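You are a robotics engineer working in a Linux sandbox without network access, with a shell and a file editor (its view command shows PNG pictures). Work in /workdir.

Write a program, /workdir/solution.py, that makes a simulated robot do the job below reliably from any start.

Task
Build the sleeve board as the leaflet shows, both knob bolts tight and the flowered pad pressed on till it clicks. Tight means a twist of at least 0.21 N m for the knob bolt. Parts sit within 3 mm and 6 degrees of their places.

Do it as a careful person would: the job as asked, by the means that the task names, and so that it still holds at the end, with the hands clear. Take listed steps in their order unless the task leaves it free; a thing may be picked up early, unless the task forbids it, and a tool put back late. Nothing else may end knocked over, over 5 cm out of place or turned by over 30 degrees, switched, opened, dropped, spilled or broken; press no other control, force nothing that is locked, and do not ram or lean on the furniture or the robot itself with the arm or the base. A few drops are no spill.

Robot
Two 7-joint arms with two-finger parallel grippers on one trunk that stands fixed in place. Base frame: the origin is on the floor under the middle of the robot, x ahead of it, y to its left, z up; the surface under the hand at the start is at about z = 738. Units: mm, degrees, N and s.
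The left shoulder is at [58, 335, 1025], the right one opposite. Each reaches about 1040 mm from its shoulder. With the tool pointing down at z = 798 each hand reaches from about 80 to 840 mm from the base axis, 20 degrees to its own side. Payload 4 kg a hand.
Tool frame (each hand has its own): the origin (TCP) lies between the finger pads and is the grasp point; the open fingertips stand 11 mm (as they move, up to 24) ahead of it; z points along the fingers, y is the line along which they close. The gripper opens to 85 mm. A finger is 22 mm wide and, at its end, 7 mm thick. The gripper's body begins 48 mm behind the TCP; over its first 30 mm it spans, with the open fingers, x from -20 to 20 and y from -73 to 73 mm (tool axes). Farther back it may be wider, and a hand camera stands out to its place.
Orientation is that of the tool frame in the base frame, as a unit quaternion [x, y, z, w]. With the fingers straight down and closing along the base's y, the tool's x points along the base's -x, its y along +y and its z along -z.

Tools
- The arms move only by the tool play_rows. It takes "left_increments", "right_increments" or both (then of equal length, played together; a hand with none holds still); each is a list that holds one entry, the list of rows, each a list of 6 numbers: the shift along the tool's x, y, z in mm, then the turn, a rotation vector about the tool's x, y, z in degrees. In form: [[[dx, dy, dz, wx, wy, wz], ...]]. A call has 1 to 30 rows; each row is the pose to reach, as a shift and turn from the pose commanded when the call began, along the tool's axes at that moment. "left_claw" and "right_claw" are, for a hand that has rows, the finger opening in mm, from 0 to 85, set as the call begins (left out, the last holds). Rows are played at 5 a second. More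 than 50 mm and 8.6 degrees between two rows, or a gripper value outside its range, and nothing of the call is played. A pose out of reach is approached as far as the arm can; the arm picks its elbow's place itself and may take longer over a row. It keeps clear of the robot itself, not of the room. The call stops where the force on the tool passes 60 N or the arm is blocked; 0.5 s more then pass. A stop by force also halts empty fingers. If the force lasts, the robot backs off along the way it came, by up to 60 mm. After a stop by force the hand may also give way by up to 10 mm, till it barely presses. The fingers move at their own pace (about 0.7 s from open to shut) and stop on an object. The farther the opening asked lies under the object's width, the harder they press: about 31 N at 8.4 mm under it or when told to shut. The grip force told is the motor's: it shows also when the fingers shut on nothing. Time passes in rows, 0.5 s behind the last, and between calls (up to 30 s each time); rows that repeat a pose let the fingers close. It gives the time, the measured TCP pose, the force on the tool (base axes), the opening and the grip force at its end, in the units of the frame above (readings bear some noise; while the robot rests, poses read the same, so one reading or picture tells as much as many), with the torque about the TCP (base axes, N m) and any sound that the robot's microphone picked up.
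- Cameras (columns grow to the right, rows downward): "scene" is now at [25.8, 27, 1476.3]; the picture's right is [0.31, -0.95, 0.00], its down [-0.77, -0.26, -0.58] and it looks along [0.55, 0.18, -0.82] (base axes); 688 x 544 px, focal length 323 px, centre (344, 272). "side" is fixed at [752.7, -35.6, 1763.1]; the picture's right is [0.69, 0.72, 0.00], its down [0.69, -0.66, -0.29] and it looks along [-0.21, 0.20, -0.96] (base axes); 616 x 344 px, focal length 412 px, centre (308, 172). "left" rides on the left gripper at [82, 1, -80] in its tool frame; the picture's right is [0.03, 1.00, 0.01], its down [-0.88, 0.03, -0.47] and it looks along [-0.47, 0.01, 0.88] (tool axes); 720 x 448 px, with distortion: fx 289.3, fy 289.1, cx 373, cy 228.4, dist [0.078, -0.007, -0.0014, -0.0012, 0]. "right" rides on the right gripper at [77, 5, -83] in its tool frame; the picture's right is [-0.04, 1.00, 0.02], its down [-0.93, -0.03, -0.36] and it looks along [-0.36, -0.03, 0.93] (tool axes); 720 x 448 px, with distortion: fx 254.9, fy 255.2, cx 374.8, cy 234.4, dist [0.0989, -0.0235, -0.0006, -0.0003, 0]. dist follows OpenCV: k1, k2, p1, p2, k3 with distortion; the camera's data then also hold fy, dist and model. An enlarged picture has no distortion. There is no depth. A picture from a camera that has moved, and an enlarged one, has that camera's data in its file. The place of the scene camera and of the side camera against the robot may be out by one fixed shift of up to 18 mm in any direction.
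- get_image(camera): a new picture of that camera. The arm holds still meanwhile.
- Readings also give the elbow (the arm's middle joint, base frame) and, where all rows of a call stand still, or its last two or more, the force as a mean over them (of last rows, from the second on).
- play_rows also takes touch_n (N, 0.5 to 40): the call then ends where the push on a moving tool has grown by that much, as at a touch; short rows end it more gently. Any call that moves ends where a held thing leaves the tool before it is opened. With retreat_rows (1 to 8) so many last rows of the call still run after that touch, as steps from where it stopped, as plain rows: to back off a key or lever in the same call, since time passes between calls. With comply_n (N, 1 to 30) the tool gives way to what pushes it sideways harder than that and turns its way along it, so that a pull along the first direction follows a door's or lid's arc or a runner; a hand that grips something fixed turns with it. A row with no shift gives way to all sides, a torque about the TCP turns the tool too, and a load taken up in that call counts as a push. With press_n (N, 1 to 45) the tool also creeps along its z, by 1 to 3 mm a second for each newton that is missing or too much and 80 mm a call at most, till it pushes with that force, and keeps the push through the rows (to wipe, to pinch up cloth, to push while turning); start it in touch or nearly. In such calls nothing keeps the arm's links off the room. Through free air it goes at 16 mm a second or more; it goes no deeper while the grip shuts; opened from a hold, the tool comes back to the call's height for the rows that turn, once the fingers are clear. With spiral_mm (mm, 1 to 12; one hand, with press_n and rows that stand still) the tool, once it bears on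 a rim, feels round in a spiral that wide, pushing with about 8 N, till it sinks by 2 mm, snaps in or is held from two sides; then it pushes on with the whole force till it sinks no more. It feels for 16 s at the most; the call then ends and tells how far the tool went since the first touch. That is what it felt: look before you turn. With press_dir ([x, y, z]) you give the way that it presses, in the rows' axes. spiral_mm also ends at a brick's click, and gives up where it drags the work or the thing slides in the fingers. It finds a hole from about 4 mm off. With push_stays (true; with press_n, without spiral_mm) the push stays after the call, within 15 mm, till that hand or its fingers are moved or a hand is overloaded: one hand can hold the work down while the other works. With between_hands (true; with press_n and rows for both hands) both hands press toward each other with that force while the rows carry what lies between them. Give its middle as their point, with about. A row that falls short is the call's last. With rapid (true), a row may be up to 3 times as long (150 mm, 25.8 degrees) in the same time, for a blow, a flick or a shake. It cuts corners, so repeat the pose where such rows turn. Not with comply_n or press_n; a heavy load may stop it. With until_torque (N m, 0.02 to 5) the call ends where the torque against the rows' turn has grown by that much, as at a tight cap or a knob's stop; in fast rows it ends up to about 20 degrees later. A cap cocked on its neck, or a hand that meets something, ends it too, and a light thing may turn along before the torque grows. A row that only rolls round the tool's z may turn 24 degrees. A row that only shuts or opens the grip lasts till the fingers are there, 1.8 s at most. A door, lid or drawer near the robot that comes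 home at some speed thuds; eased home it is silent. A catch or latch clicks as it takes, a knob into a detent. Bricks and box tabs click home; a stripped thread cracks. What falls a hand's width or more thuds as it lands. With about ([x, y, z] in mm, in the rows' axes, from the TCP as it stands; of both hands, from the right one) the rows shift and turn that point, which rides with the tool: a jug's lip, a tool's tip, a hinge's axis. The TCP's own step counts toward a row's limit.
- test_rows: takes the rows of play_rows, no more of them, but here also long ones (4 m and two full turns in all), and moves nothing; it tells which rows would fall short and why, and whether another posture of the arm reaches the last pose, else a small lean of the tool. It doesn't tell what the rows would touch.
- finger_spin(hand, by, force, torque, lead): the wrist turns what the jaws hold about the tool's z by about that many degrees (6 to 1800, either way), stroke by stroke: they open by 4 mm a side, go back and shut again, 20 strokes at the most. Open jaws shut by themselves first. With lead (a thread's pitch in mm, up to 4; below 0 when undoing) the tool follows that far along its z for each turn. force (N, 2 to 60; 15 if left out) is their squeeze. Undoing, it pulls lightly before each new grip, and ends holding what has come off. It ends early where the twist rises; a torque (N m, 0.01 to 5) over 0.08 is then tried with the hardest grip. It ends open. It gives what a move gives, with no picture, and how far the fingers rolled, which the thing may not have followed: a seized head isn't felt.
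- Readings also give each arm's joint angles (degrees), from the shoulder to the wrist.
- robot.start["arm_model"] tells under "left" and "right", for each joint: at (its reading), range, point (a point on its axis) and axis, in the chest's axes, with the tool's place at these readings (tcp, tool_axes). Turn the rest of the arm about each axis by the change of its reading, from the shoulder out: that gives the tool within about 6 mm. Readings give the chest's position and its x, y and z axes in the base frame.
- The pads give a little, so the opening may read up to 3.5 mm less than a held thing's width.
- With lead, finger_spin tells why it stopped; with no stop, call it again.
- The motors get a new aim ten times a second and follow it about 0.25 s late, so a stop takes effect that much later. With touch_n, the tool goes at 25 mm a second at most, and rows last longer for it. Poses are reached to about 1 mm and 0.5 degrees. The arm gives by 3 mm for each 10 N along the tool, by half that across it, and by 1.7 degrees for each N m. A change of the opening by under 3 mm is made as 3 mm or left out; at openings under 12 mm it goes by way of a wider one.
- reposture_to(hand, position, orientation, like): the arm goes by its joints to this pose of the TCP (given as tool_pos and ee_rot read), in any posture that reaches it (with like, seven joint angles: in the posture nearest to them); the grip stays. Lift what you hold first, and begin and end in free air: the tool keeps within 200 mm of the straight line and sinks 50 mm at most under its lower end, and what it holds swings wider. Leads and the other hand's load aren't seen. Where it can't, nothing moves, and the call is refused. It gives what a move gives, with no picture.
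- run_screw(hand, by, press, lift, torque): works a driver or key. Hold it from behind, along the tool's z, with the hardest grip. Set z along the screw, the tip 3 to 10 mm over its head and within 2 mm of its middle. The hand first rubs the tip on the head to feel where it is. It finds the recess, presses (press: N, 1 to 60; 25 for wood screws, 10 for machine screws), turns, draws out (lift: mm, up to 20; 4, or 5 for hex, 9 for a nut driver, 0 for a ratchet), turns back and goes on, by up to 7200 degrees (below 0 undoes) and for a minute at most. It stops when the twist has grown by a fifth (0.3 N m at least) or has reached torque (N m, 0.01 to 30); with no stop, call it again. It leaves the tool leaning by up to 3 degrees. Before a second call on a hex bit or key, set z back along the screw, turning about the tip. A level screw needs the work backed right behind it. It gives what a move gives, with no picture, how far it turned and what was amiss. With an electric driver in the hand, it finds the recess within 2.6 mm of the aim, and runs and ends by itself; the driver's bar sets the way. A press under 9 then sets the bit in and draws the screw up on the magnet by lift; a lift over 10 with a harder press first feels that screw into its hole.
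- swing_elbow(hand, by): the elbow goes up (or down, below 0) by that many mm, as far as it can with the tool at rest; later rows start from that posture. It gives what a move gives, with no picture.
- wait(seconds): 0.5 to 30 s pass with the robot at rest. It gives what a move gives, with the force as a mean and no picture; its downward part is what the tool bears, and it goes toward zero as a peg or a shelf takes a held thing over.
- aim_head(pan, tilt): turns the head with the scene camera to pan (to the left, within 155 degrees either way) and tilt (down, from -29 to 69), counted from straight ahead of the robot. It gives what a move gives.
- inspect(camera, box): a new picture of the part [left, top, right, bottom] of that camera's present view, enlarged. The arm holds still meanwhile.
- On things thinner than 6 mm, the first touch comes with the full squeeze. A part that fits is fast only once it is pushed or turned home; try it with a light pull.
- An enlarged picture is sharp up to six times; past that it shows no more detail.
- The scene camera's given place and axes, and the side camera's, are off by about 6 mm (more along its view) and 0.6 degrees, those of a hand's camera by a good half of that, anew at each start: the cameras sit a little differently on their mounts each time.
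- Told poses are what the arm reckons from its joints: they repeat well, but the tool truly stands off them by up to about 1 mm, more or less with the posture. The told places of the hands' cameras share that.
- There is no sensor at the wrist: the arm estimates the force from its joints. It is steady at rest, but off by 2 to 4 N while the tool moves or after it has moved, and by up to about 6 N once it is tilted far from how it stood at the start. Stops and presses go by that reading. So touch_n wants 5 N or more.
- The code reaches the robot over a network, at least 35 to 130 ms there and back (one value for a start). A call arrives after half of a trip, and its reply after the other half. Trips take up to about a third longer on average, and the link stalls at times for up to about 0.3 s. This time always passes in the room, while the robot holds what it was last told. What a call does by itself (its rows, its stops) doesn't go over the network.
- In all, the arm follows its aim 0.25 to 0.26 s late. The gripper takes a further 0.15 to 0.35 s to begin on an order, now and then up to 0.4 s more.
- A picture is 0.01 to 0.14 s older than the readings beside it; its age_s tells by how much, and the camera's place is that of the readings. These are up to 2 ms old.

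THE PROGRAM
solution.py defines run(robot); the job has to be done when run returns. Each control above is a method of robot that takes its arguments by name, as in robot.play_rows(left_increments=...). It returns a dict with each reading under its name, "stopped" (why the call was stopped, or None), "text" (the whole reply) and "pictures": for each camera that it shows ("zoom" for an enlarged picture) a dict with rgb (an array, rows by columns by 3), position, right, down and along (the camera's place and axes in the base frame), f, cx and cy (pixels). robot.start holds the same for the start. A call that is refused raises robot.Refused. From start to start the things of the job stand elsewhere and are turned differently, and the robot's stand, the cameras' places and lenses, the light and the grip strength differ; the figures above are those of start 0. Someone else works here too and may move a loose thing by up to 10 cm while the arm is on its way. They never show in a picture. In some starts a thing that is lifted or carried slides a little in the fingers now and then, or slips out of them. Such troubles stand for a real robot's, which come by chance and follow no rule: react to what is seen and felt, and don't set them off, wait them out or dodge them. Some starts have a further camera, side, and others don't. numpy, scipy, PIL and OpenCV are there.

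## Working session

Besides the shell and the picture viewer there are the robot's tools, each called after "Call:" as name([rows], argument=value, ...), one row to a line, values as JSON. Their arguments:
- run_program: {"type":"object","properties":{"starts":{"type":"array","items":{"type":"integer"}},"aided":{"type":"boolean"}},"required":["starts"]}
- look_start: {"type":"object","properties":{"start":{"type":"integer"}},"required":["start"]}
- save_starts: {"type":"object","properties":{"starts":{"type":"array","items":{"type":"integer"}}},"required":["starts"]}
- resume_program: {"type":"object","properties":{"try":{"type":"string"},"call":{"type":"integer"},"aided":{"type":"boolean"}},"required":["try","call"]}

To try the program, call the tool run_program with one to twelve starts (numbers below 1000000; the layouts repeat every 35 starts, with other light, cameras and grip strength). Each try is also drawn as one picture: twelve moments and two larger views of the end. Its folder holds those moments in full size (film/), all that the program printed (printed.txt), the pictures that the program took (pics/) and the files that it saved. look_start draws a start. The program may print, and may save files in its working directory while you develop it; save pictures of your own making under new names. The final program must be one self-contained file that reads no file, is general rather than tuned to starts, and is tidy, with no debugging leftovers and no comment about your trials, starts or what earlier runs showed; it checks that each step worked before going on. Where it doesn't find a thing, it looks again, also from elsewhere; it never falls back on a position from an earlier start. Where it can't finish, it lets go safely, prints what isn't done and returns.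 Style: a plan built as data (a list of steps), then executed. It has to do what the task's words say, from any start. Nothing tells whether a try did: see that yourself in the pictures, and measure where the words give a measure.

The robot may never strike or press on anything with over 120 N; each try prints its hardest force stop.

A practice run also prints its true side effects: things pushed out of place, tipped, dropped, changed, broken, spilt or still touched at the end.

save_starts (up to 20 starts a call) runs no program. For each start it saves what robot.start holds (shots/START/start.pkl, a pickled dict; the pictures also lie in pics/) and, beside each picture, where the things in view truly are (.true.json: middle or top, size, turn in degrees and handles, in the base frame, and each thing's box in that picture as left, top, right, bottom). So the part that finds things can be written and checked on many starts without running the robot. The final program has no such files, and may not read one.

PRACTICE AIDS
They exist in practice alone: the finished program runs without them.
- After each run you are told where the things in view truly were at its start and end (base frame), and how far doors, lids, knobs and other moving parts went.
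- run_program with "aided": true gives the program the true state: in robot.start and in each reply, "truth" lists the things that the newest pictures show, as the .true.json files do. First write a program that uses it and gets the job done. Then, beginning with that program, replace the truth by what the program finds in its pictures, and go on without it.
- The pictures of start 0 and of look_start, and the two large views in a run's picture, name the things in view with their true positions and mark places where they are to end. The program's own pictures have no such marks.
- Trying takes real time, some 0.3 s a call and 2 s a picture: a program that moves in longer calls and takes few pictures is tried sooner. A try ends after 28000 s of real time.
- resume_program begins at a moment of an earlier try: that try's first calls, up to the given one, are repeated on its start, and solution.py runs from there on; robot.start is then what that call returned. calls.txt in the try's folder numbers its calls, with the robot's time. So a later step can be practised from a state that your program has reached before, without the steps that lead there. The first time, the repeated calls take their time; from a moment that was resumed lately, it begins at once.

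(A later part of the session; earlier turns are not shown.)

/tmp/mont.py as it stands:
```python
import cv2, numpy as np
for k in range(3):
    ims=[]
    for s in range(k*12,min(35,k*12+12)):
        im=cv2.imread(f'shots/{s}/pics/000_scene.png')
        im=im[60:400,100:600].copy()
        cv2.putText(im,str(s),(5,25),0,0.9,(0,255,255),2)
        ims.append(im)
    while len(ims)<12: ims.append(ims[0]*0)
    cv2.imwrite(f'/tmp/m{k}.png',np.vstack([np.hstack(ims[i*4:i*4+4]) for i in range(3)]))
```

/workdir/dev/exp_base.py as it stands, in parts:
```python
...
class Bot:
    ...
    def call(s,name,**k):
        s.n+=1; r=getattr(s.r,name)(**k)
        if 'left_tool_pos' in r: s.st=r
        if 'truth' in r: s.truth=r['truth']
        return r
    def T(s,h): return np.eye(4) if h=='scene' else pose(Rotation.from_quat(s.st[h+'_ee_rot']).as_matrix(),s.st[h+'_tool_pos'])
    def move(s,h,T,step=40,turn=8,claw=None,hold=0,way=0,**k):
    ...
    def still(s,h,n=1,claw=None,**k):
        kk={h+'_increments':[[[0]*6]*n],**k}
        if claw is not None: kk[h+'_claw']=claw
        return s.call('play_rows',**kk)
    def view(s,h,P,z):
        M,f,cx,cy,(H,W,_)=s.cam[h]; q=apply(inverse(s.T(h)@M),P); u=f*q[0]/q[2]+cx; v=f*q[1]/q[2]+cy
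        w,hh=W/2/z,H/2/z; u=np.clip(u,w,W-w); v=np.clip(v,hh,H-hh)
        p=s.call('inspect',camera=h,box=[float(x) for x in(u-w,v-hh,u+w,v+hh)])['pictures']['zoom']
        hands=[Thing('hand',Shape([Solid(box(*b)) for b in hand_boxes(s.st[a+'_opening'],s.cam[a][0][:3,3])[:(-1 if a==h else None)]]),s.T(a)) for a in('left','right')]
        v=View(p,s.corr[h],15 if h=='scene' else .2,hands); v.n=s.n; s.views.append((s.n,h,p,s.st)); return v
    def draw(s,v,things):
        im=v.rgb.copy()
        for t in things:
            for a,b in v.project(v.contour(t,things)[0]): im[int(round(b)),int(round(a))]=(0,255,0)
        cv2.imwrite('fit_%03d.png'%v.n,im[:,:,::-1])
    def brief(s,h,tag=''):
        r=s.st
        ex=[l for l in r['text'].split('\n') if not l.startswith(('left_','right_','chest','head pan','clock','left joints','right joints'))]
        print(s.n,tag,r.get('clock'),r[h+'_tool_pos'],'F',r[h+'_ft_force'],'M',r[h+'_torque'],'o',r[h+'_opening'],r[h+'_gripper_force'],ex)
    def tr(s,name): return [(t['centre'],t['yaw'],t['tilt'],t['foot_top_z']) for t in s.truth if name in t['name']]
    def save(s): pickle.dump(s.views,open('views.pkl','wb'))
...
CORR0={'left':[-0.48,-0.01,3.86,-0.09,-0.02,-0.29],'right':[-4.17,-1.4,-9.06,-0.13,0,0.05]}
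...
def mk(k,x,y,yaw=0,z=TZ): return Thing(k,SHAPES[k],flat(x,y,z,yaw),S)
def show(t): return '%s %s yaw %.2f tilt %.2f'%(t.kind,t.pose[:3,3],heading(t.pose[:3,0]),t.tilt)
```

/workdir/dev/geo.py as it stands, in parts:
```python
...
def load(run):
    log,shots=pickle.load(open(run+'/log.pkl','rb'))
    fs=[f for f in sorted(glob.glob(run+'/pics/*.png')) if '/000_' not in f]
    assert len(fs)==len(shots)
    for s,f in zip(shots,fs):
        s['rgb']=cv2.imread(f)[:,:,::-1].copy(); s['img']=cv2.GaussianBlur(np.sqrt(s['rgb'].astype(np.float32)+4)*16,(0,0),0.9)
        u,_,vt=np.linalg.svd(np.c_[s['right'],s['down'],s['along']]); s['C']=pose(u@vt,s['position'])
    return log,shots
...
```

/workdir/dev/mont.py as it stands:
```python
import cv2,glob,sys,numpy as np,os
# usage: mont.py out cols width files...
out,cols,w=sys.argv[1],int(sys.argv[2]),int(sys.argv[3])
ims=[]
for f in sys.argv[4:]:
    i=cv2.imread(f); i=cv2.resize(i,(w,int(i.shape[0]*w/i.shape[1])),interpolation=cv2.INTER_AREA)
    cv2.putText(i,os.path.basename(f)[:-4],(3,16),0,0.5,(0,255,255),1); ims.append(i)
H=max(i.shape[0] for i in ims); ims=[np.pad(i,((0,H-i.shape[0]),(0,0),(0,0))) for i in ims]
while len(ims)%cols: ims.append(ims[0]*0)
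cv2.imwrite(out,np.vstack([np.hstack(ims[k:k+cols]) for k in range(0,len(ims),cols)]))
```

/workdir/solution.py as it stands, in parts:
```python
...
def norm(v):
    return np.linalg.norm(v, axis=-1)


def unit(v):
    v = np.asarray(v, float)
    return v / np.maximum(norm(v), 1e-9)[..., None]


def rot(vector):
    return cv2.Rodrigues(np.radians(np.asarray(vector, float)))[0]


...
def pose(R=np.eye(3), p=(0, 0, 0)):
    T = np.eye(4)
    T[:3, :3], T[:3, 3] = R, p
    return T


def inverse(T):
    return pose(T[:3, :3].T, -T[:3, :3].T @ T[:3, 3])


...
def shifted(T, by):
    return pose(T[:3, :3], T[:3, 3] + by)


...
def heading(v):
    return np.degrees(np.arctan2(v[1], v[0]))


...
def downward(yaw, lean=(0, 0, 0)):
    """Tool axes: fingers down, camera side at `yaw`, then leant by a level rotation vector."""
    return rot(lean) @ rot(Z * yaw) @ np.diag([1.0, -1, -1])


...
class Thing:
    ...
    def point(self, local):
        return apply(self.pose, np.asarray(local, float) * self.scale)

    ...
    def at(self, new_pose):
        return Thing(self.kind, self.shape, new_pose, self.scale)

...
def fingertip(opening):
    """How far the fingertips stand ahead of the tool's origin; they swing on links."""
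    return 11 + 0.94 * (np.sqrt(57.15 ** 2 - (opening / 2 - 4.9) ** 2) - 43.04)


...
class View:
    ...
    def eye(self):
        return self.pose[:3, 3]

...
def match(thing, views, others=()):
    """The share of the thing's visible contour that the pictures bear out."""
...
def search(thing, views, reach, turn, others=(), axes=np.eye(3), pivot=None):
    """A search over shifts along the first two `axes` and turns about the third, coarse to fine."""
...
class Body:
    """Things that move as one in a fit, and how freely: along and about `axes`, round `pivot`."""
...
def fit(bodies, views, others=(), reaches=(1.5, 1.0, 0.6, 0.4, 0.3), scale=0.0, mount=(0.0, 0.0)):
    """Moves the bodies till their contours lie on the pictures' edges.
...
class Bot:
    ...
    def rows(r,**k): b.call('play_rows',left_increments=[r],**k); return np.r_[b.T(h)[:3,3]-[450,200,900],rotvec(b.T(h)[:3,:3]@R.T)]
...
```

Call:
run_program(starts=[0], aided=true)

```text
start 0: the program ran to its end; ended at 114 s after 95 calls; force stops 0; side effects: none; picture: runs/008_start0/film.png
truly, at the start (base frame, mm): base plank middle [566.0, 159.0, 746.0], turned -67.0 degrees; riser block middle [447.0, 490.0, 767.0], turned -141.0 degrees; tapered board middle [600.0, 473.0, 749.0], turned 112.0 degrees; dowel middle [743.0, -50.0, 757.0], turned -92.0 degrees; dowel middle [364.0, 172.0, 757.0], turned -148.0 degrees; dowel middle [617.0, 87.0, 775.0], turned 103.0 degrees; dowel middle [595.0, -228.0, 757.0], turned -29.0 degrees; washer middle [634.0, -88.0, 781.0], turned 88.0 degrees; washer middle [653.0, -154.0, 781.0], turned -77.0 degrees; flowered pad middle [412.0, 210.0, 746.0], turned 108.0 degrees; knob bolt middle [432.0, 11.0, 747.0], turned -177.0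 degrees; knob bolt middle [487.0, -98.0, 747.0], turned 92.0 degrees; hardware stand middle [643.0, -121.0, 761.0], turned -74.0 degrees; leaflet middle [876.0, 276.0, 877.0], turned -79.0 degrees
truly, at the end (base frame, mm): base plank middle [566.0, 159.0, 746.0], turned -67.0 degrees; riser block middle [447.0, 490.0, 767.0], turned -141.0 degrees; tapered board middle [600.0, 473.0, 749.0], turned 112.0 degrees; dowel middle [743.0, -50.0, 757.0], turned -92.0 degrees; dowel middle [364.0, 172.0, 757.0], turned -148.0 degrees; dowel middle [617.0, 87.0, 775.0], turned 103.0 degrees; dowel middle [595.0, -228.0, 757.0], turned -29.0 degrees; washer middle [634.0, -88.0, 781.0], turned 88.0 degrees; washer middle [653.0, -154.0, 781.0], turned -77.0 degrees; flowered pad middle [412.0, 210.0, 746.0], turned 108.0 degrees; knob bolt middle [432.0, 11.0, 747.0], turned -177.0 degrees; knob bolt middle [487.0, -98.0, 747.0], turned 92.0 degrees; hardware stand middle [643.0, -121.0, 761.0], turned -74.0 degrees; leaflet middle [876.0, 276.0, 877.0], turned -79.0 degrees
still [array([ 0.8 ,  0.5 , -0.6 ,  0.25,  0.07,  0.19]), array([ 0.8 ,  0.6 , -0.7 ,  0.25,  0.07,  0.19]), array([ 0.8 ,  0.6 , -0.7 ,  0.25,  0.07,  0.19])]
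outback [ 0.77  0.75 -0.47  0.26  0.14  0.19] [0.13 0.21 0.29 0.01 0.05 0.  ]
outback hold [ 0.83  0.71 -0.53  0.25  0.07  0.19] [0.19 0.13 0.25 0.   0.   0.  ]
tiny [0.8  0.8  0.   0.25 0.07 0.19] [0. 0. 0. 0. 0. 0.]
small [0.8  0.8  0.   0.25 0.07 0.19] [0. 0. 0. 0. 0. 0.]
0.02 [array([0.8, 0.8, 0. ]), array([0.8, 0.8, 0. ]), array([0.8, 0.8, 0. ]), array([0.8, 0.8, 0. ]), array([0.8, 0.8, 0. ])]
0.05 [array([0.8, 0.8, 0. ]), array([0.8, 0.8, 0. ]), array([0.8, 0.8, 0. ]), array([0.8, 0.8, 0. ]), array([0.8, 0.8, 0. ])]
0.1 [array([0.8, 0.8, 0. ]), array([0.8, 0.8, 0. ]), array([0.8, 0.8, 0. ]), array([ 2. ,  0.1, -0.2]), array([ 1.9,  0.1, -0.2])]
0.2 [array([ 2. ,  0.1, -0.1]), array([ 1.9,  0.1, -0.2]), array([ 1.9,  0.1, -0.2]), array([ 1.9,  0.2, -0.2]), array([ 1.9,  0.1, -0.2])]
0.3 [array([ 2.9,  0.6, -0.3]), array([ 3. , -0.5, -0.3]), array([ 3. , -0.5, -0.4]), array([ 3. , -0.5, -0.3]), array([ 4. ,  0.1, -0.2])]
ramp [array([ 4. ,  0. , -0.2]), array([ 4.5, -1. , -0.1]), array([ 5.3, -0.7, -0.1]), array([ 5.3, -0.7, -0.1]), array([ 6.5, -1.5, -0.3])]
```

```bash
cd /workdir; d=$(ls -d runs/* | tail -1); head -5 $d/printed.txt | cut -c1-420; python3 dev/mont.py /tmp/a.png 4 450 $d/fit*.png
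```

```text
still [array([ 0.8 ,  0.5 , -0.6 ,  0.25,  0.07,  0.19]), array([ 0.8 ,  0.6 , -0.7 ,  0.25,  0.07,  0.19]), array([ 0.8 ,  0.6 , -0.7 ,  0.25,  0.07,  0.19])]
outback [ 0.77  0.75 -0.47  0.26  0.14  0.19] [0.13 0.21 0.29 0.01 0.05 0.  ]
outback hold [ 0.83  0.71 -0.53  0.25  0.07  0.19] [0.19 0.13 0.25 0.   0.   0.  ]
tiny [0.8  0.8  0.   0.25 0.07 0.19] [0. 0. 0. 0. 0. 0.]
small [0.8  0.8  0.   0.25 0.07 0.19] [0. 0. 0. 0. 0. 0.]
```

View /tmp/a.png

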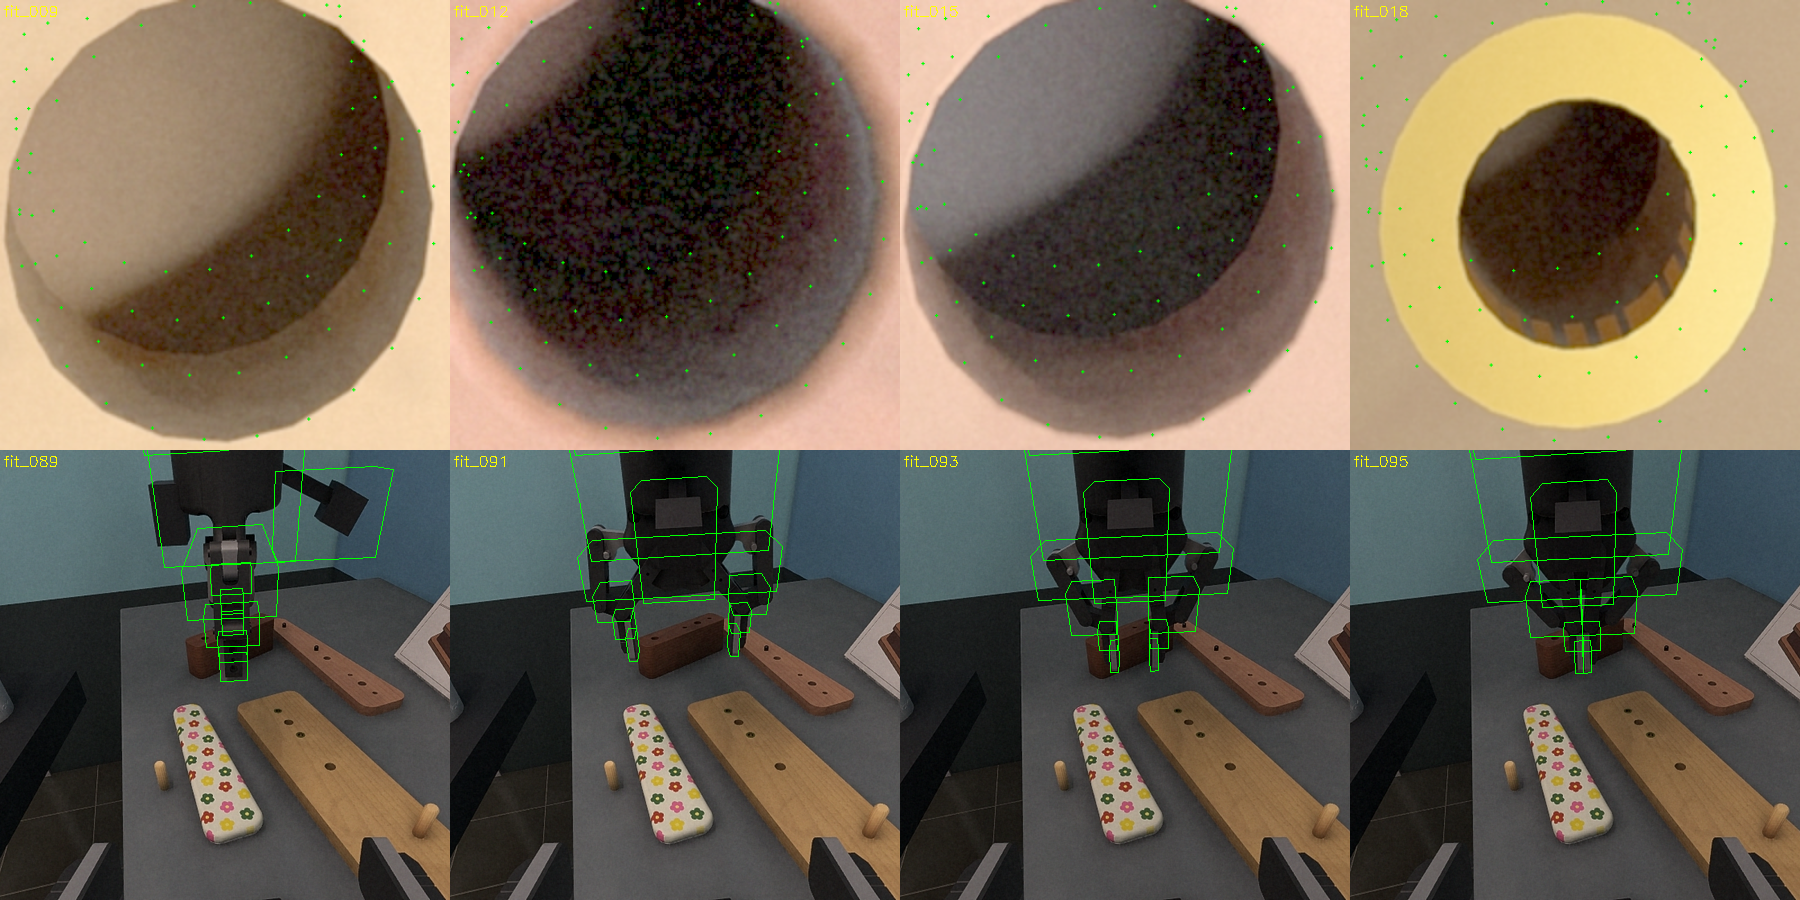

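```bash
cd /workdir; cat >> dev/exp_base.py <<'E'
def rel(b,h,d,n=1,hold=0,**k):
    d=b.T(h)[:3,:3].T@np.array(d,float); rows=[[*map(float,d*i/n),0,0,0] for i in range(1,n+1)]
    return b.call('play_rows',**{h+'_increments':[rows+rows[-1:]*hold]},**k)
def nudge(b,h,T,n=6,tol=.35):
    o=[]
    for i in range(n+1):
        e=T[:3,3]-b.T(h)[:3,3]; o.append(round(float(norm(e[:2])),2))
        if norm(e[:2])<tol or i==n: break
        rel(b,h,e*.7)
    print('  nudge',o)
def get_dowel(b,h,R,x,y,z,up=24):
    d=mk('dowel',x,y,0,z)
    b.move(h,pose(R,[*b.T(h)[:2,3],920])); b.move(h,pose(R,[x,y,920]),claw=40); b.move(h,pose(R,np.array([x,y,z+20])-R[:,2]*60))
    v=b.view(h,d.centre,4); sc=search(d,[v],6,0); fit([Body([d],(3,3,0.1),(0,0,0))],[v])
    G=pose(R,d.point([0,0,up+8])-R[:,2]*(fingertip(12)-8))
    b.move(h,G,step=15); nudge(b,h,G); b.still(h,1,claw=0); r=inverse(b.T(h))@d.pose
    b.move(h,shifted(G,Z*120),step=20)
    return d,r
E
cat > dev/e3.py <<'E'
def run(robot):
    b=Bot(robot,CORR0); h='left'
    plank=mk('plank',508.39,295.58,-67.28)
    b.move('right',pose(downward(0),[300,-500,1000]))
    R=downward(-20)
    for (x,y,z),hx,mode in (((364,172,TZ),30,0),((617,87,TZ+18*S),125,1)):
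        d,r=get_dowel(b,h,R,x,y,z)
        goal=lambda dz:pose(d.pose[:3,:3],plank.point([hx,0,18])+Z*dz)@inverse(r)
        b.move(h,goal(55)); b.move(h,goal(6),step=20); 
        d2=d.at(b.T(h)@r); v=b.view(h,plank.point([hx,0,25]),2.5); search(plank,[v],3,1,[d2]); fit([Body([plank],(3,3,.1),(0,0,1))],[v],[d2]); print(show(plank))
        b.move(h,goal(2)); nudge(b,h,goal(2)); b.call('get_image',camera='scene')
        def td():
            b.call('get_image',camera=h); return min(b.tr('dowel'),key=lambda t:norm(np.array(t[0])-plank.point([hx,0,25])))
        for i in range(7 if mode==0 else 16):
            rel(b,h,-Z*1.2,hold=2); print('  in',(b.T(h)[:3,3]-goal(0)[:3,3]),b.st[h+'_ft_force'])
            if b.st[h+'_ft_force'][2]>15: break
        print(td())
        if mode: rel(b,h,Z*4)
        b.still(h,3,claw=30); b.move(h,goal(40)); print('released',td())
        top=plank.point([hx,0,18+40]); b.still(h,1,claw=0); T0=pose(R,top+Z*24.1); b.move(h,T0); nudge(b,h,T0)
        for i in range(25):
            rel(b,h,-Z*1.5,hold=2); print('  push',(b.T(h)[:3,3]-T0[:3,3]),b.st[h+'_ft_force'])
            if b.st[h+'_ft_force'][2]>42: break
        rel(b,h,Z*40,4); print('pushed',td())
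E
cat src/10* src/20* src/30* dev/exp_base.py dev/e3.py > solution.py
```

```text
(no output)
```

Call:
run_program(starts=[0], aided=true)

```text
start 0: the program ran to its end; ended at 137 s after 124 calls; force stops 0; side effects: none; picture: runs/009_start0/film.png
truly, at the start (base frame, mm): base plank middle [566.0, 159.0, 746.0], turned -67.0 degrees; riser block middle [447.0, 490.0, 767.0], turned -141.0 degrees; tapered board middle [600.0, 473.0, 749.0], turned 112.0 degrees; dowel middle [743.0, -50.0, 757.0], turned -92.0 degrees; dowel middle [364.0, 172.0, 757.0], turned -148.0 degrees; dowel middle [617.0, 87.0, 775.0], turned 103.0 degrees; dowel middle [595.0, -228.0, 757.0], turned -29.0 degrees; washer middle [634.0, -88.0, 781.0], turned 88.0 degrees; washer middle [653.0, -154.0, 781.0], turned -77.0 degrees; flowered pad middle [412.0, 210.0, 746.0], turned 108.0 degrees; knob bolt middle [432.0, 11.0, 747.0], turned -177.0 degrees; knob bolt middle [487.0, -98.0, 747.0], turned 92.0 degrees; hardware stand middle [643.0, -121.0, 761.0], turned -74.0 degrees; leaflet middle [876.0, 276.0, 877.0], turned -79.0 degrees
truly, at the end (base frame, mm): base plank middle [566.0, 159.0, 746.0], turned -67.0 degrees; riser block middle [447.0, 490.0, 767.0], turned -141.0 degrees; tapered board middle [600.0, 473.0, 749.0], turned 112.0 degrees; dowel middle [743.0, -50.0, 757.0], turned -92.0 degrees; dowel middle [521.0, 268.0, 764.0], turned -148.0 degrees; dowel middle [558.0, 181.0, 764.0], turned 103.0 degrees; dowel middle [595.0, -228.0, 757.0], turned -29.0 degrees; washer middle [634.0, -88.0, 781.0], turned 88.0 degrees; washer middle [653.0, -154.0, 781.0], turned -77.0 degrees; flowered pad middle [412.0, 210.0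, 746.0], turned 108.0 degrees; knob bolt middle [432.0, 11.0, 747.0], turned -177.0 degrees; knob bolt middle [487.0, -98.0, 747.0], turned 92.0 degrees; hardware stand middle [643.0, -121.0, 761.0], turned -74.0 degrees; leaflet middle [876.0, 276.0, 877.0], turned -79.0 degrees
sh [ 3.17 -0.61 -7.61] [-0.7, 1.7, 20.7]
  push [ 3.27 -0.61 -7.71] [-1.2, 1.9, 22.6]
  push [ 3.57 -0.51 -7.81] [-1.4, 2.2, 24.6]
  push [ 4.27 -0.51 -7.91] [-1.9, 1.8, 27.9]
  push [ 4.97 -1.41 -8.81] [-0.2, 0.6, 28.5]
  push [ 4.97 -1.51 -9.01] [-1.7, 0.5, 32.1]
  push [ 5.27 -1.81 -9.51] [-2.2, 0.1, 33.8]
  push [ 5.07 -1.71 -9.81] [-2.8, -0.2, 35.7]
  push [  4.67  -1.51 -10.11] [-3.5, 0.9, 37.8]
  push [  4.47  -1.41 -10.41] [-4.3, 1.4, 40.1]
  push [  4.17  -1.51 -10.71] [-5.4, 1.4, 43.7]
pushed ([521.0, 268.0, 764.0], -148.0, 7, [744.0, 785.0])
  nudge [0.75, 0.48, 0.63, 0.54, 0.46, 0.63, 0.37]
plank [508.5  295.84 737.24] yaw -67.32 tilt 0.00
  nudge [0.39, 0.26]
  in [0.28 0.19 1.33] [0.3, 0.6, -0.6]
  in [ 0.48  0.09 -0.97] [-0.7, 0.3, -0.2]
  in [ 0.48 -0.11 -1.67] [-0.2, -0.3, 1.4]
  in [ 0.48 -0.11 -1.67] [-0.9, -0.2, 3.6]
  in [ 0.58 -0.11 -1.67] [-1.2, 0.1, 5.5]
  in [ 0.58 -0.21 -1.67] [-1.8, 0.2, 7.2]
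  in [ 0.68 -0.41 -1.87] [-2.9, 0.5, 10.5]
  in [ 0.88 -0.41 -2.57] [-2.5, 0.3, 10.5]
  in [ 0.88 -0.41 -2.57] [-2.8, 0.4, 10.5]
  in [ 0.88 -0.61 -3.87] [-2.3, 1.0, 10.9]
  in [ 1.08 -0.61 -4.77] [-2.5, -0.1, 11.8]
  in [ 1.08 -0.61 -4.77] [-1.7, 0.3, 12.4]
  in [ 1.18 -0.61 -4.87] [-2.5, 0.8, 15.7]
([557.0, 181.0, 771.0], 104.0, 2, [751.0, 791.0])
released ([557.0, 181.0, 771.0], 104.0, 2, [751.0, 791.0])
  nudge [0.33]
  push [-0.11 -0.16 -1.06] [-0.8, 1.9, 0.0]
  push [ 0.29 -0.26 -3.36] [-0.7, 0.8, 2.9]
  push [ 0.49 -0.16 -4.26] [1.4, 0.6, 3.2]
  push [ 0.49 -0.16 -4.26] [0.1, 0.9, 6.6]
  push [ 0.49 -0.16 -4.36] [-0.5, 1.1, 8.3]
  push [ 0.69 -0.26 -4.36] [-1.1, 1.6, 11.8]
  push [ 1.39 -0.76 -4.36] [-1.3, 1.6, 13.1]
  push [ 1.59 -0.86 -4.36] [-0.6, 1.1, 16.1]
  push [ 2.09 -0.96 -4.66] [-0.1, 0.4, 15.7]
  push [ 2.29 -1.16 -4.76] [-0.1, 1.4, 18.0]
  push [ 2.39 -1.36 -5.06] [-0.2, 1.3, 19.5]
  push [ 3.59 -1.26 -5.26] [-0.2, 1.4, 21.0]
  push [ 3.69 -1.56 -9.46] [0.5, 0.5, 16.0]
  push [ 3.59 -1.56 -9.46] [0.6, -0.1, 17.9]
  push [ 3.69 -1.66 -9.56] [-0.9, 1.3, 21.6]
  push [ 3.69 -1.56 -9.56] [-1.1, 0.7, 23.2]
  push [ 3.89 -1.46 -9.66] [-1.9, 0.9, 26.4]
  push [ 3.89 -1.46 -9.76] [-3.3, 2.3, 28.6]
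  push [ 3.79 -1.46 -9.96] [-4.0, 1.8, 32.1]
  push [ 3.69 -1.66 -9.96] [-5.1, 3.0, 34.0]
  push [  3.59  -1.66 -10.16] [-5.7, 3.5, 35.7]
  push [  3.49  -1.56 -10.46] [-6.7, 3.8, 39.2]
  push [  3.29  -1.46 -10.96] [-7.5, 4.1, 41.0]
  push [  3.19  -1.36 -11.16] [-8.2, 4.4, 42.8]
pushed ([558.0, 181.0, 764.0], 103.0, 8, [743.0, 785.0])
```

```bash
cd /workdir; d=$(ls -d runs/* | tail -1); head -c -1400 $d/printed.txt | cut -c1-420
```

```text
  nudge [1.2, 0.77, 0.19]
plank [508.37 295.6  737.19] yaw -67.29 tilt 0.00
  nudge [1.0, 0.42, 0.34]
  in [-0.06 -0.24  1.34] [-0.2, 1.7, 0.9]
  in [ 0.04 -0.24  0.14] [0.2, 1.0, 1.1]
  in [ 0.04 -0.14 -0.66] [0.8, 1.8, 2.1]
  in [ 0.64 -0.24 -1.56] [-0.6, 0.2, 3.3]
  in [ 0.74 -0.24 -1.56] [-0.9, 0.2, 5.6]
  in [ 0.74 -0.24 -1.66] [-1.3, 0.4, 7.6]
  in [ 1.04 -0.14 -1.76] [-1.7, 0.5, 9.0]
([520.0, 268.0, 773.0], -149.0, 1, [754.0, 793.0])
released ([520.0, 268.0, 773.0], -149.0, 1, [754.0, 793.0])
  nudge [0.16]
  push [-0.13 -0.11 -1.41] [0.0, 1.9, 1.5]
  push [ 0.17 -0.21 -1.51] [-1.0, 2.0, 4.6]
  push [ 1.07 -0.21 -1.61] [-0.7, 2.0, 7.3]
  push [ 0.67 -0.11 -2.21] [0.5, 1.4, 8.5]
  push [ 0.97  0.09 -3.31] [0.9, 0.8, 9.3]
  push [ 1.17 -0.21 -4.11] [0.0, 0.2, 10.9]
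  push [ 1.27 -0.11 -4.21] [-0.4, 0.6, 12.8]
  push [ 1.87 -0.21 -4.31] [-1.5, 0.9, 16.4]
  push [ 2.87 -0.61 -4.71] [-0.4, 1.3, 17.4]
  push [ 2.67 -0.31 -5.81] [-0.5, 2.7, 18.1]
  push [ 3.17 -0.71 -7.51] [0.1, 1.7, 17.7]
  push [ 3.17 -0.61 -7.61] [-0.7, 1.7, 20.7]
  push [ 3.27 -0.61 -7.71] [-1.2, 1.9, 22.6]
  push [ 3.57 -0.51 -7.81] [-1.4, 2.2, 24.6]
  push [ 4.27 -0.51 -7.91] [-1.9, 1.8, 27.9]
  push [ 4.97 -1.41 -8.81] [-0.2, 0.6, 28.5]
  push [ 4.97 -1.51 -9.01] [-1.7, 0.5, 32.1]
  push [ 5.27 -1.81 -9.51] [-2.2, 0.1, 33.8]
  push [ 5.07 -1.71 -9.81] [-2.8, -0.2, 35.7]
  push [  4.67  -1.51 -10.11] [-3.5, 0.9, 37.8]
  push [  4.47  -1.41 -10.41] [-4.3, 1.4, 40.1]
  push [  4.17  -1.51 -10.71] [-5.4, 1.4, 43.7]
pushed ([521.0, 268.0, 764.0], -148.0, 7, [744.0, 785.0])
  nudge [0.75, 0.48, 0.63, 0.54, 0.46, 0.63, 0.37]
plank [508.5  295.84 737.24] yaw -67.32 tilt 0.00
  nudge [0.39, 0.26]
  in [0.28 0.19 1.33] [0.3, 0.6, -0.6]
  in [ 0.48  0.09 -0.97] [-0.7, 0.3, -0.2]
  in [ 0.48 -0.11 -1.67] [-0.2, -0.3, 1.4]
  in [ 0.48 -0.11 -1.67] [-0.9, -0.2, 3.6]
  in [ 0.58 -0.11 -1.67] [-1.2, 0.1, 5.5]
  in [ 0.58 -0.21 -1.67] [-1.8, 0.2, 7.2]
  in [ 0.68 -0.41 -1.87] [-2.9, 0.5, 10.5]
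  in [ 0.88 -0.41 -2.57] [-2.5, 0.3, 10.5]
  in [ 0.88 -0.41 -2.57] [-2.8, 0.4, 10.5]
  in [ 0.88 -0.61 -3.87] [-2.3, 1.0, 1
```

```bash
cd /workdir; cat >> dev/exp_base.py <<'E'
def jac(b,h):
    m=ARM[h]; q=b.st[h+'_joint angles']; R=np.eye(3); t=np.array(b.st['chest position']); P=[];A=[]
    for i in range(7):
        p=np.array(m['point'][i]); a=unit(m['axis'][i]); P.append(R@p+t); A.append(R@a)
        Ri=rot(a*(q[i]-m['at'][i])); t=t+R@(p-Ri@p); R=R@Ri
    return np.cross(A,R@m['tcp']+t-np.array(P)).T
def give(b,h):
    J=jac(b,h); R=b.T(h)[:3,:3]
    return J@np.diag([1/2e6]*4+[1/5e5]*3)@J.T+R@np.diag([.15,.15,.3])@R.T
def push(b,h,T0,depth,fmax,df=4,n=40):
    o=[]
    for i in range(n):
        e=T0[:3,3]-b.T(h)[:3,3]; e[2]=0
        r=rel(b,h,-give(b,h)@Z*df+e*.8,hold=1); p=b.T(h)[:3,3]-T0[:3,3]; F=b.st[h+'_ft_force']
        o.append('%.1f,%.1f,%.1f:%.0f,%.0f,%.0f'%(*p,*F))
        ex=[l for l in r['text'].split('\n') if not l.startswith(('left_','right_','chest','head pan','clock','left joints','right joints'))]
        if any('mean' not in l for l in ex): o.append(str(ex)+str([k for k in r if not k.startswith(('left','right'))]))
        if F[2]>fmax or -p[2]>depth: break
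    print('  push',' | '.join(o))
E
python3 - <<'E'
import pickle
d=pickle.load(open('/workdir/shots/0/start.pkl','rb'))
open('/workdir/dev/exp_base.py','a').write('ARM=%r\n'%d['arm_model'])
E
cat > dev/e3.py <<'E'
def run(robot):
    b=Bot(robot,CORR0); h='left'
    plank=mk('plank',508.39,295.58,-67.28)
    b.move('right',pose(downward(0),[300,-500,1000]))
    R=downward(-20)
    for (x,y,z),hx,mode in (((364,172,TZ),30,0),((617,87,TZ+18*S),125,1)):
        d,r=get_dowel(b,h,R,x,y,z,18)
        goal=lambda dz:pose(d.pose[:3,:3],plank.point([hx,0,18])+Z*dz)@inverse(r)
        b.move(h,goal(55)); b.move(h,goal(6),step=20); 
        d2=d.at(b.T(h)@r); v=b.view(h,plank.point([hx,0,25]),2.5); search(plank,[v],3,1,[d2]); fit([Body([plank],(3,3,.1),(0,0,1))],[v],[d2]); print(show(plank))
        b.move(h,goal(1)); nudge(b,h,goal(1)); b.call('get_image',camera='scene')
        def td():
            b.call('get_image',camera=h); return min(b.tr('dowel'),key=lambda t:norm(np.array(t[0])-plank.point([hx,0,25])))
        push(b,h,goal(0),7 if mode==0 else 16,30)
        print(td())
        rel(b,h,give(b,h)@Z*(b.st[h+'_ft_force'][2]-2))
        b.still(h,3,claw=30); b.move(h,goal(40)); print('released',td())
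        top=plank.point([hx,0,18+40]); b.still(h,1,claw=0); T0=pose(R,top+Z*24.1); b.move(h,T0); nudge(b,h,T0)
        push(b,h,T0,20,42)
        rel(b,h,give(b,h)@Z*(b.st[h+'_ft_force'][2]),3); rel(b,h,Z*40,4); print('pushed',td())
E
cat src/10* src/20* src/30* dev/exp_base.py dev/e3.py > solution.py
```

```text
(no output)
```

Call:
run_program(starts=[0], aided=true)

```text
start 0: the program ran to its end; ended at 133 s after 134 calls; force stops 0; side effects: none; picture: runs/010_start0/film.png
truly, at the start (base frame, mm): base plank middle [566.0, 159.0, 746.0], turned -67.0 degrees; riser block middle [447.0, 490.0, 767.0], turned -141.0 degrees; tapered board middle [600.0, 473.0, 749.0], turned 112.0 degrees; dowel middle [743.0, -50.0, 757.0], turned -92.0 degrees; dowel middle [364.0, 172.0, 757.0], turned -148.0 degrees; dowel middle [617.0, 87.0, 775.0], turned 103.0 degrees; dowel middle [595.0, -228.0, 757.0], turned -29.0 degrees; washer middle [634.0, -88.0, 781.0], turned 88.0 degrees; washer middle [653.0, -154.0, 781.0], turned -77.0 degrees; flowered pad middle [412.0, 210.0, 746.0], turned 108.0 degrees; knob bolt middle [432.0, 11.0, 747.0], turned -177.0 degrees; knob bolt middle [487.0, -98.0, 747.0], turned 92.0 degrees; hardware stand middle [643.0, -121.0, 761.0], turned -74.0 degrees; leaflet middle [876.0, 276.0, 877.0], turned -79.0 degrees
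truly, at the end (base frame, mm): base plank middle [566.0, 159.0, 746.0], turned -67.0 degrees; riser block middle [447.0, 490.0, 767.0], turned -141.0 degrees; tapered board middle [600.0, 473.0, 749.0], turned 112.0 degrees; dowel middle [743.0, -50.0, 757.0], turned -92.0 degrees; dowel middle [520.0, 268.0, 761.0], turned -149.0 degrees; dowel middle [557.0, 182.0, 761.0], turned 104.0 degrees; dowel middle [595.0, -228.0, 757.0], turned -29.0 degrees; washer middle [634.0, -88.0, 781.0], turned 88.0 degrees; washer middle [653.0, -154.0, 781.0], turned -77.0 degrees; flowered pad middle [412.0, 210.0, 746.0], turned 108.0 degrees; knob bolt middle [432.0, 11.0, 747.0], turned -177.0 degrees; knob bolt middle [487.0, -98.0, 747.0], turned 92.0 degrees; leaflet middle [876.0, 276.0, 877.0], turned -79.0 degrees; hardware stand middle [643.0, -121.0, 761.0], turned -74.0 degrees
  nudge [0.99, 0.14]
plank [508.41 295.59 737.19] yaw -67.34 tilt 0.00
  nudge [0.3]
  push -0.6,-0.1,-1.0:0,1,3 | -0.3,0.2,-1.8:0,1,4 | -0.3,0.2,-1.8:1,2,6 | -0.3,0.2,-1.8:0,2,10 | -0.3,0.1,-1.8:-1,2,14 | -0.1,-0.5,-4.8:0,1,9 | -0.0,-0.4,-4.8:-1,1,12 | -0.1,-0.5,-4.8:-1,1,16 | -0.0,-0.3,-6.2:-0,0,17 | 0.3,-0.3,-7.4:-2,1,18
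([520.0, 268.0, 768.0], -149.0, 1, [748.0, 788.0])
released ([520.0, 268.0, 768.0], -149.0, 1, [748.0, 788.0])
  nudge [0.54, 0.78, 0.62, 1.01, 0.46, 0.57, 0.54]
  push -0.9,-0.4,-1.8:-1,1,2 | 0.2,0.1,-3.8:1,1,0 | -1.0,-0.4,-5.6:1,-1,-0 | -1.0,0.8,-7.0:1,-0,0 | -0.8,0.5,-7.1:-0,1,4 | -0.3,0.3,-7.1:-1,1,6 | 0.7,-0.2,-7.1:-1,2,11 | 0.8,-0.2,-7.2:-0,1,13 | 0.7,-0.3,-7.2:0,2,14 | 0.5,-0.4,-7.3:0,1,17 | 0.4,-0.5,-7.4:0,1,19 | -0.4,-0.2,-8.3:1,2,22 | -0.1,0.2,-9.9:-1,2,24 | -1.0,0.4,-11.0:-0,1,24 | -0.7,-0.1,-12.7:0,0,23 | -0.4,0.2,-14.0:-0,0,24 | -0.2,0.3,-14.1:-1,0,27 | -0.3,0.2,-14.1:-2,2,31 | -0.3,0.2,-14.1:-2,2,33 | -0.3,0.2,-14.2:-4,2,37 | -0.4,0.2,-14.2:-3,4,40 | -0.4,0.2,-14.2:-4,4,42
pushed ([520.0, 268.0, 761.0], -149.0, 0, [741.0, 781.0])
  nudge [0.32]
plank [508.41 295.59 737.22] yaw -67.34 tilt 0.00
  nudge [0.36, 1.1, 0.65, 0.46, 0.88, 0.8, 0.56]
  push -0.2,0.5,-0.8:1,0,1 | -0.4,0.2,-1.8:2,0,2 | -0.4,0.2,-1.8:0,1,5 | -0.5,0.1,-1.8:1,2,8 | -0.3,-0.1,-3.1:0,2,10 | -0.5,-0.1,-4.1:1,0,11 | -0.5,-0.2,-4.5:-0,0,14 | -0.5,-0.1,-4.6:-1,-0,18 | -0.5,-0.1,-4.6:-1,0,20 | -0.3,-0.1,-5.8:-2,-0,20 | 0.2,-0.1,-7.6:-2,0,22 | 0.0,-0.1,-8.5:-2,1,22 | 0.2,-0.1,-10.7:-1,0,21 | 0.1,-0.0,-10.8:0,-0,22 | -0.1,-0.0,-13.8:1,-1,21 | -0.2,0.1,-14.0:1,-2,23 | -0.4,0.1,-17.2:2,-0,20
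([556.0, 181.0, 768.0], 104.0, 1, [748.0, 788.0])
released ([556.0, 181.0, 768.0], 104.0, 1, [748.0, 788.0])
  nudge [0.02]
  push -0.9,-0.4,-1.9:0,2,1 | -0.2,1.1,-4.0:-1,1,2 | -0.8,-0.3,-5.1:0,1,0 | -0.7,-0.4,-7.0:-1,0,1 | -0.5,-0.3,-7.1:-2,-0,4 | 0.0,-0.3,-7.2:-3,-0,7 | 0.0,-0.2,-7.2:-2,-1,8 | 0.4,-0.2,-7.3:-2,0,12 | 0.5,0.2,-7.2:-2,-1,14 | 0.5,0.2,-7.2:-2,-0,18 | 0.4,0.2,-7.2:-1,0,19 | 0.4,0.2,-7.3:-0,1,22 | -0.2,-0.4,-7.5:-0,0,26 | -0.3,-0.6,-8.7:-0,1,26 | -0.3,-0.2,-9.8:-1,-0,28 | -0.2,0.3,-11.8:-1,1,27 | -0.8,0.5,-13.3:0,0,27 | -0.7,0.4,-14.2:-1,2,31 | -0.6,0.3,-14.2:-2,2,34 | -0.6,0.2,-14.3:-2,3,38 | -0.6,0.0,-14.3:-4,3,41 | -0.6,0.0,-14.3:-4,2,43
pushed ([557.0, 182.0, 761.0], 104.0, 0, [741.0, 781.0])
```

```bash
cd /workdir; d=$(ls -d runs/* | tail -1); head -c -1700 $d/printed.txt | cut -c1-820
```

```text
  nudge [0.99, 0.14]
plank [508.41 295.59 737.19] yaw -67.34 tilt 0.00
  nudge [0.3]
  push -0.6,-0.1,-1.0:0,1,3 | -0.3,0.2,-1.8:0,1,4 | -0.3,0.2,-1.8:1,2,6 | -0.3,0.2,-1.8:0,2,10 | -0.3,0.1,-1.8:-1,2,14 | -0.1,-0.5,-4.8:0,1,9 | -0.0,-0.4,-4.8:-1,1,12 | -0.1,-0.5,-4.8:-1,1,16 | -0.0,-0.3,-6.2:-0,0,17 | 0.3,-0.3,-7.4:-2,1,18
([520.0, 268.0, 768.0], -149.0, 1, [748.0, 788.0])
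released ([520.0, 268.0, 768.0], -149.0, 1, [748.0, 788.0])
  nudge [0.54, 0.78, 0.62, 1.01, 0.46, 0.57, 0.54]
  push -0.9,-0.4,-1.8:-1,1,2 | 0.2,0.1,-3.8:1,1,0 | -1.0,-0.4,-5.6:1,-1,-0 | -1.0,0.8,-7.0:1,-0,0 | -0.8,0.5,-7.1:-0,1,4 | -0.3,0.3,-7.1:-1,1,6
```

```bash
cd /workdir; cat >> dev/exp_base.py <<'E'
def unload(b,h): rel(b,h,give(b,h)@Z*max(0,b.st[h+'_ft_force'][2]-2),2)
def finger_push(b,h,R,top,depth,fmax):
    b.still(h,1,claw=0); T0=pose(R,top+Z*24.1); b.move(h,shifted(T0,Z*15)); b.move(h,shifted(T0,Z*1),step=8); nudge(b,h,T0@pose(p=[0,0,-1]),2)
    push(b,h,T0,depth,fmax,6); unload(b,h); rel(b,h,Z*40,4)
E
cat > dev/e4.py <<'E'
def run(robot):
    print(robot.start.keys())
    b=Bot(robot,CORR0); h='left'
    plank=mk('plank',508.41,295.59,-67.34); riser=mk('riser',497.94,531,-141.15); board=mk('board',655.13,335.57,111.73)
    def tr(n): b.call('get_image',camera=h); return b.tr(n)
    def place(t,gx,top,depth,opening,z0,zhome,flip,px,name):
        R=downward(heading(t.pose[:3,0])+flip); G=pose(R,t.point([gx,0,top-depth])+Z*fingertip(opening-22))
        b.move(h,pose(b.T(h)[:3,:3],[*b.T(h)[:2,3],950]),claw=opening); b.move(h,pose(R,[*G[:2,3],950])); b.move(h,G,step=15); nudge(b,h,G,2); b.still(h,1,claw=0); b.brief(h,'grip')
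        r=inverse(b.T(h))@t.pose; b.move(h,shifted(G,Z*(z0+30)),step=15); b.brief(h,'lifted')
        goal=lambda dz:shifted(plank.pose,Z*(z0*S+dz))@inverse(r)
        b.move(h,goal(30),step=25,turn=6); b.move(h,goal(8),step=10)
        t.pose=b.T(h)@r; print(show(t),tr(name)); 
        vs=[b.view(h,t.centre,1.2),b.view('scene',t.centre,5),b.view('right',t.centre,4)]
        for v in vs[1:]:
            p2=plank.at(plank.pose); search(p2,[v],24 if v.slack>5 else 3,0,[t],axes=v.pose[:3,:3].T); v.pose=shifted(v.pose,plank.centre-p2.centre); v.slack=max(v.slack,1)
        fit([Body([plank],(1,1,.1),(0,0,.3)),Body([t],(2,2,2),(2,2,2))],vs); print(show(plank),show(t),[(match(plank,[v],[t]),match(t,[v])) for v in vs],[v.pose[:3,3]-v.told[:3,3] for v in vs])
        for v in vs: b.draw(v,[plank,t])
        r=inverse(b.T(h))@t.pose
        b.move(h,goal(1)); nudge(b,h,goal(1),3)
        push(b,h,goal(0),z0-zhome-1,15); print(tr(name)); unload(b,h)
        b.still(h,3,claw=opening); b.move(h,goal(45)); print('released',tr(name))
        zt=b.tr(name)[0][3][1]-(8 if name=='board' else 0); P=plank.point([px,0,0]); P[2]=zt
        finger_push(b,h,b.T(h)[:3,:3],P,40,52); print('pushed',tr(name))
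    b.move('right',pose(downward(80,[45,-10,0]),[380,-250,900]))
    place(riser,67,60,25,66,44,18,0,77.5,'riser')
    R=downward(-20)
    b.move('right',pose(downward(0),[300,-500,1000]))
    for (x,y,z),hx in (((743,-50,TZ),30),((595,-228,TZ),125)):
        R=downward(-35)@rot([0,25,0])
        d,r=get_dowel(b,h,R,x,y,z,20)
        goal=lambda dz:pose(d.pose[:3,:3],plank.point([hx,0,78])+Z*dz)@inverse(r)
        b.move(h,goal(45)); b.move(h,goal(6),step=20); 
        b.move(h,goal(1)); nudge(b,h,goal(1),3)
        def td(): return min(tr('dowel'),key=lambda t:norm(np.array(t[0])-plank.point([hx,0,85])))
        push(b,h,goal(0),12,15); print(td()); unload(b,h)
        b.still(h,3,claw=30); b.move(h,goal(40)); print('released',td())
        P=plank.point([hx,0,0]); P[2]=td()[3][1]; b.move(h,pose(downward(-20),P+Z*60)); finger_push(b,h,downward(-20),P,40,50); print('pushed',td())
    b.move('right',pose(downward(80,[45,-10,0]),[380,-250,900]))
    place(board,133,16,14,85,92,78,180,77.5,'board')
    b.save()
E
cat src/10* src/20* src/30* dev/exp_base.py dev/e4.py > solution.py
```

```text
(no output)
```

Call:
resume_program(try="010_start0", call=133, aided=true)

```text
start 0: the program ran to its end; ended at 379 s after 211 calls; force stops 0; side effects: none; picture: runs/011_start0/film.png
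truly, at the start (base frame, mm): base plank middle [566.0, 159.0, 746.0], turned -67.0 degrees; riser block middle [447.0, 490.0, 767.0], turned -141.0 degrees; tapered board middle [600.0, 473.0, 749.0], turned 112.0 degrees; dowel middle [743.0, -50.0, 757.0], turned -92.0 degrees; dowel middle [364.0, 172.0, 757.0], turned -148.0 degrees; dowel middle [617.0, 87.0, 775.0], turned 103.0 degrees; dowel middle [595.0, -228.0, 757.0], turned -29.0 degrees; washer middle [634.0, -88.0, 781.0], turned 88.0 degrees; washer middle [653.0, -154.0, 781.0], turned -77.0 degrees; flowered pad middle [412.0, 210.0, 746.0], turned 108.0 degrees; knob bolt middle [432.0, 11.0, 747.0], turned -177.0 degrees; knob bolt middle [487.0, -98.0, 747.0], turned 92.0 degrees; hardware stand middle [643.0, -121.0, 761.0], turned -74.0 degrees; leaflet middle [876.0, 276.0, 877.0], turned -79.0 degrees
truly, at the end (base frame, mm): base plank middle [566.0, 159.0, 746.0], turned -67.0 degrees; riser block middle [385.0, 479.0, 767.0], turned -155.0 degrees; tapered board middle [565.0, 158.0, 773.0], turned -67.0 degrees; dowel middle [520.0, 268.0, 761.0], turned -149.0 degrees; dowel middle [556.0, 181.0, 761.0], turned 103.0 degrees; dowel middle [609.0, -238.0, 743.0], turned -99.0 degrees; washer middle [632.0, -109.0, 781.0], turned 77.0 degrees; washer middle [638.0, -177.0, 781.0], turned -88.0 degrees; flowered pad middle [412.0, 210.0, 746.0], turned 108.0 degrees; knob bolt middle [432.0, 11.0, 747.0], turned -177.0 degrees; knob bolt middle [485.0, -99.0, 747.0], turned 146.0 degrees; hardware stand middle [635.0, -143.0, 761.0], turned -84.0 degrees; leaflet middle [876.0, 276.0, 877.0], turned -79.0 degrees
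41.0])
released ([520.0, 268.0, 761.0], -149.0, 0, [741.0, 781.0])
  nudge [0.4, 0.72, 0.64]
  push -0.3,-0.4,-0.1:-2,-0,4 | -0.3,-0.4,-0.1:-3,0,8 | 0.0,-0.1,-0.3:-2,-0,13 | 0.0,-0.1,-0.3:-3,-0,17 | -0.1,-0.2,-0.4:-3,0,22 | -0.2,-0.2,-0.4:-3,-0,28 | -0.2,0.0,-0.2:-4,0,32 | -0.2,0.0,-0.2:-6,-1,37 | -0.2,0.0,-0.3:-6,-0,41 | -0.2,0.0,-0.3:-8,0,47 | -0.3,0.0,-0.3:-7,1,50
pushed ([520.0, 268.0, 761.0], -149.0, 0, [741.0, 781.0])
  nudge [3.6, 4.5, 10.25, 7.41, 7.31, 1.32, 1.06]
  nudge [0.27]
  push -0.3,0.4,-1.5:0,4,1 | -1.6,0.1,-2.5:1,2,-0 | -0.4,0.3,-4.5:1,2,0 | -0.5,0.2,-6.6:-0,2,-1 | -0.9,0.1,-8.8:0,0,-1 | -0.8,-0.2,-9.9:1,1,-0 | -0.9,-0.1,-12.0:0,1,-1
([557.0, 182.0, 761.0], 104.0, 0, [741.0, 781.0])
released ([557.0, 182.0, 761.0], 104.0, 0, [741.0, 781.0])
  nudge [0.18]
  push -0.4,-0.3,-0.1:-1,2,6 | -0.4,-0.2,-0.1:-3,2,11 | -0.5,-0.3,-0.2:-3,2,14 | -0.4,-0.2,-0.3:-4,2,19 | -0.3,-0.3,-0.4:-5,2,24 | -0.3,-0.3,-0.4:-6,2,27 | -0.5,-0.2,-0.5:-5,1,32 | -0.5,-0.2,-0.5:-7,2,38 | -0.5,-0.2,-0.6:-9,2,43 | -0.5,-0.2,-0.6:-10,2,46 | -0.5,-0.1,-0.6:-12,2,52
pushed ([557.0, 182.0, 761.0], 103.0, 0, [741.0, 781.0])
  nudge [1.75, 0.5, 0.97]
168 grip 332.3 [606.5, 458.5, 757.5] F [0.9, 2.9, 0.8] M [-0.4, 0.12, 0.05] o 60.8 30.3 []
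169 lifted 334.7 [607.0, 458.2, 879.3] F [0.5, 1.2, -4.0] M [-0.17, 0.06, -0.13] o 60.8 30.7 []
board [506.79 295.82 834.34] yaw -67.03 tilt 0.37 [([564.0, 158.0, 848.0], -67.0, 0, [835.0, 860.0])]
plank [507.83 294.87 737.25] yaw -67.38 tilt 0.00 board [506.85 295.17 835.09] yaw -66.95 tilt 0.09 [(0.0, 0.9727626459143969), (0.5729442970822282, 0.453027139874739), (0.9831578947368421, 1.0)] [array([ 0.37, -1.81, -3.3 ]), array([  5.95, -12.13,   3.33]), array([-5.51, -3.28,  9.46])]
  nudge [0.31]
  push -0.3,-0.7,-0.5:0,0,-1 | -0.5,0.4,-2.1:-0,-0,-0 | -0.8,0.5,-4.1:0,1,-1 | -0.4,-0.5,-5.7:-0,0,-2 | -0.6,0.6,-7.6:1,1,-1 | -0.1,-0.4,-8.9:2,2,-1 | -0.3,0.7,-11.1:1,2,-1 | -0.9,-0.1,-12.2:1,2,-2 | 0.3,0.2,-15.2:0,1,-3
[([565.0, 158.0, 825.0], -68.0, 0, [813.0, 837.0])]
released [([565.0, 158.0, 773.0], -67.0, 5, [754.0, 792.0])]
  nudge [0.26]
  push -0.7,0.4,-1.6:-0,1,1 | -0.8,0.2,-3.3:1,1,1 | -0.1,-0.0,-4.8:-0,1,5 | -0.1,-0.1,-5.0:-1,2,9 | -0.2,-0.1,-5.3:-2,1,14 | -0.4,0.1,-5.5:-3,1,18 | -0.5,0.1,-5.7:-3,2,22 | -0.6,-0.0,-5.9:-5,2,27 | -0.6,-0.1,-5.9:-6,2,32 | -0.7,-0.1,-6.0:-7,1,37 | -0.7,-0.1,-6.1:-8,1,41 | -0.7,-0.1,-6.2:-10,2,47 | -0.7,-0.1,-6.3:-12,2,51 | -0.7,-0.1,-6.4:-13,2,57
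pushed [([565.0, 158.0, 773.0], -67.0, 6, [753.0, 792.0])]
```

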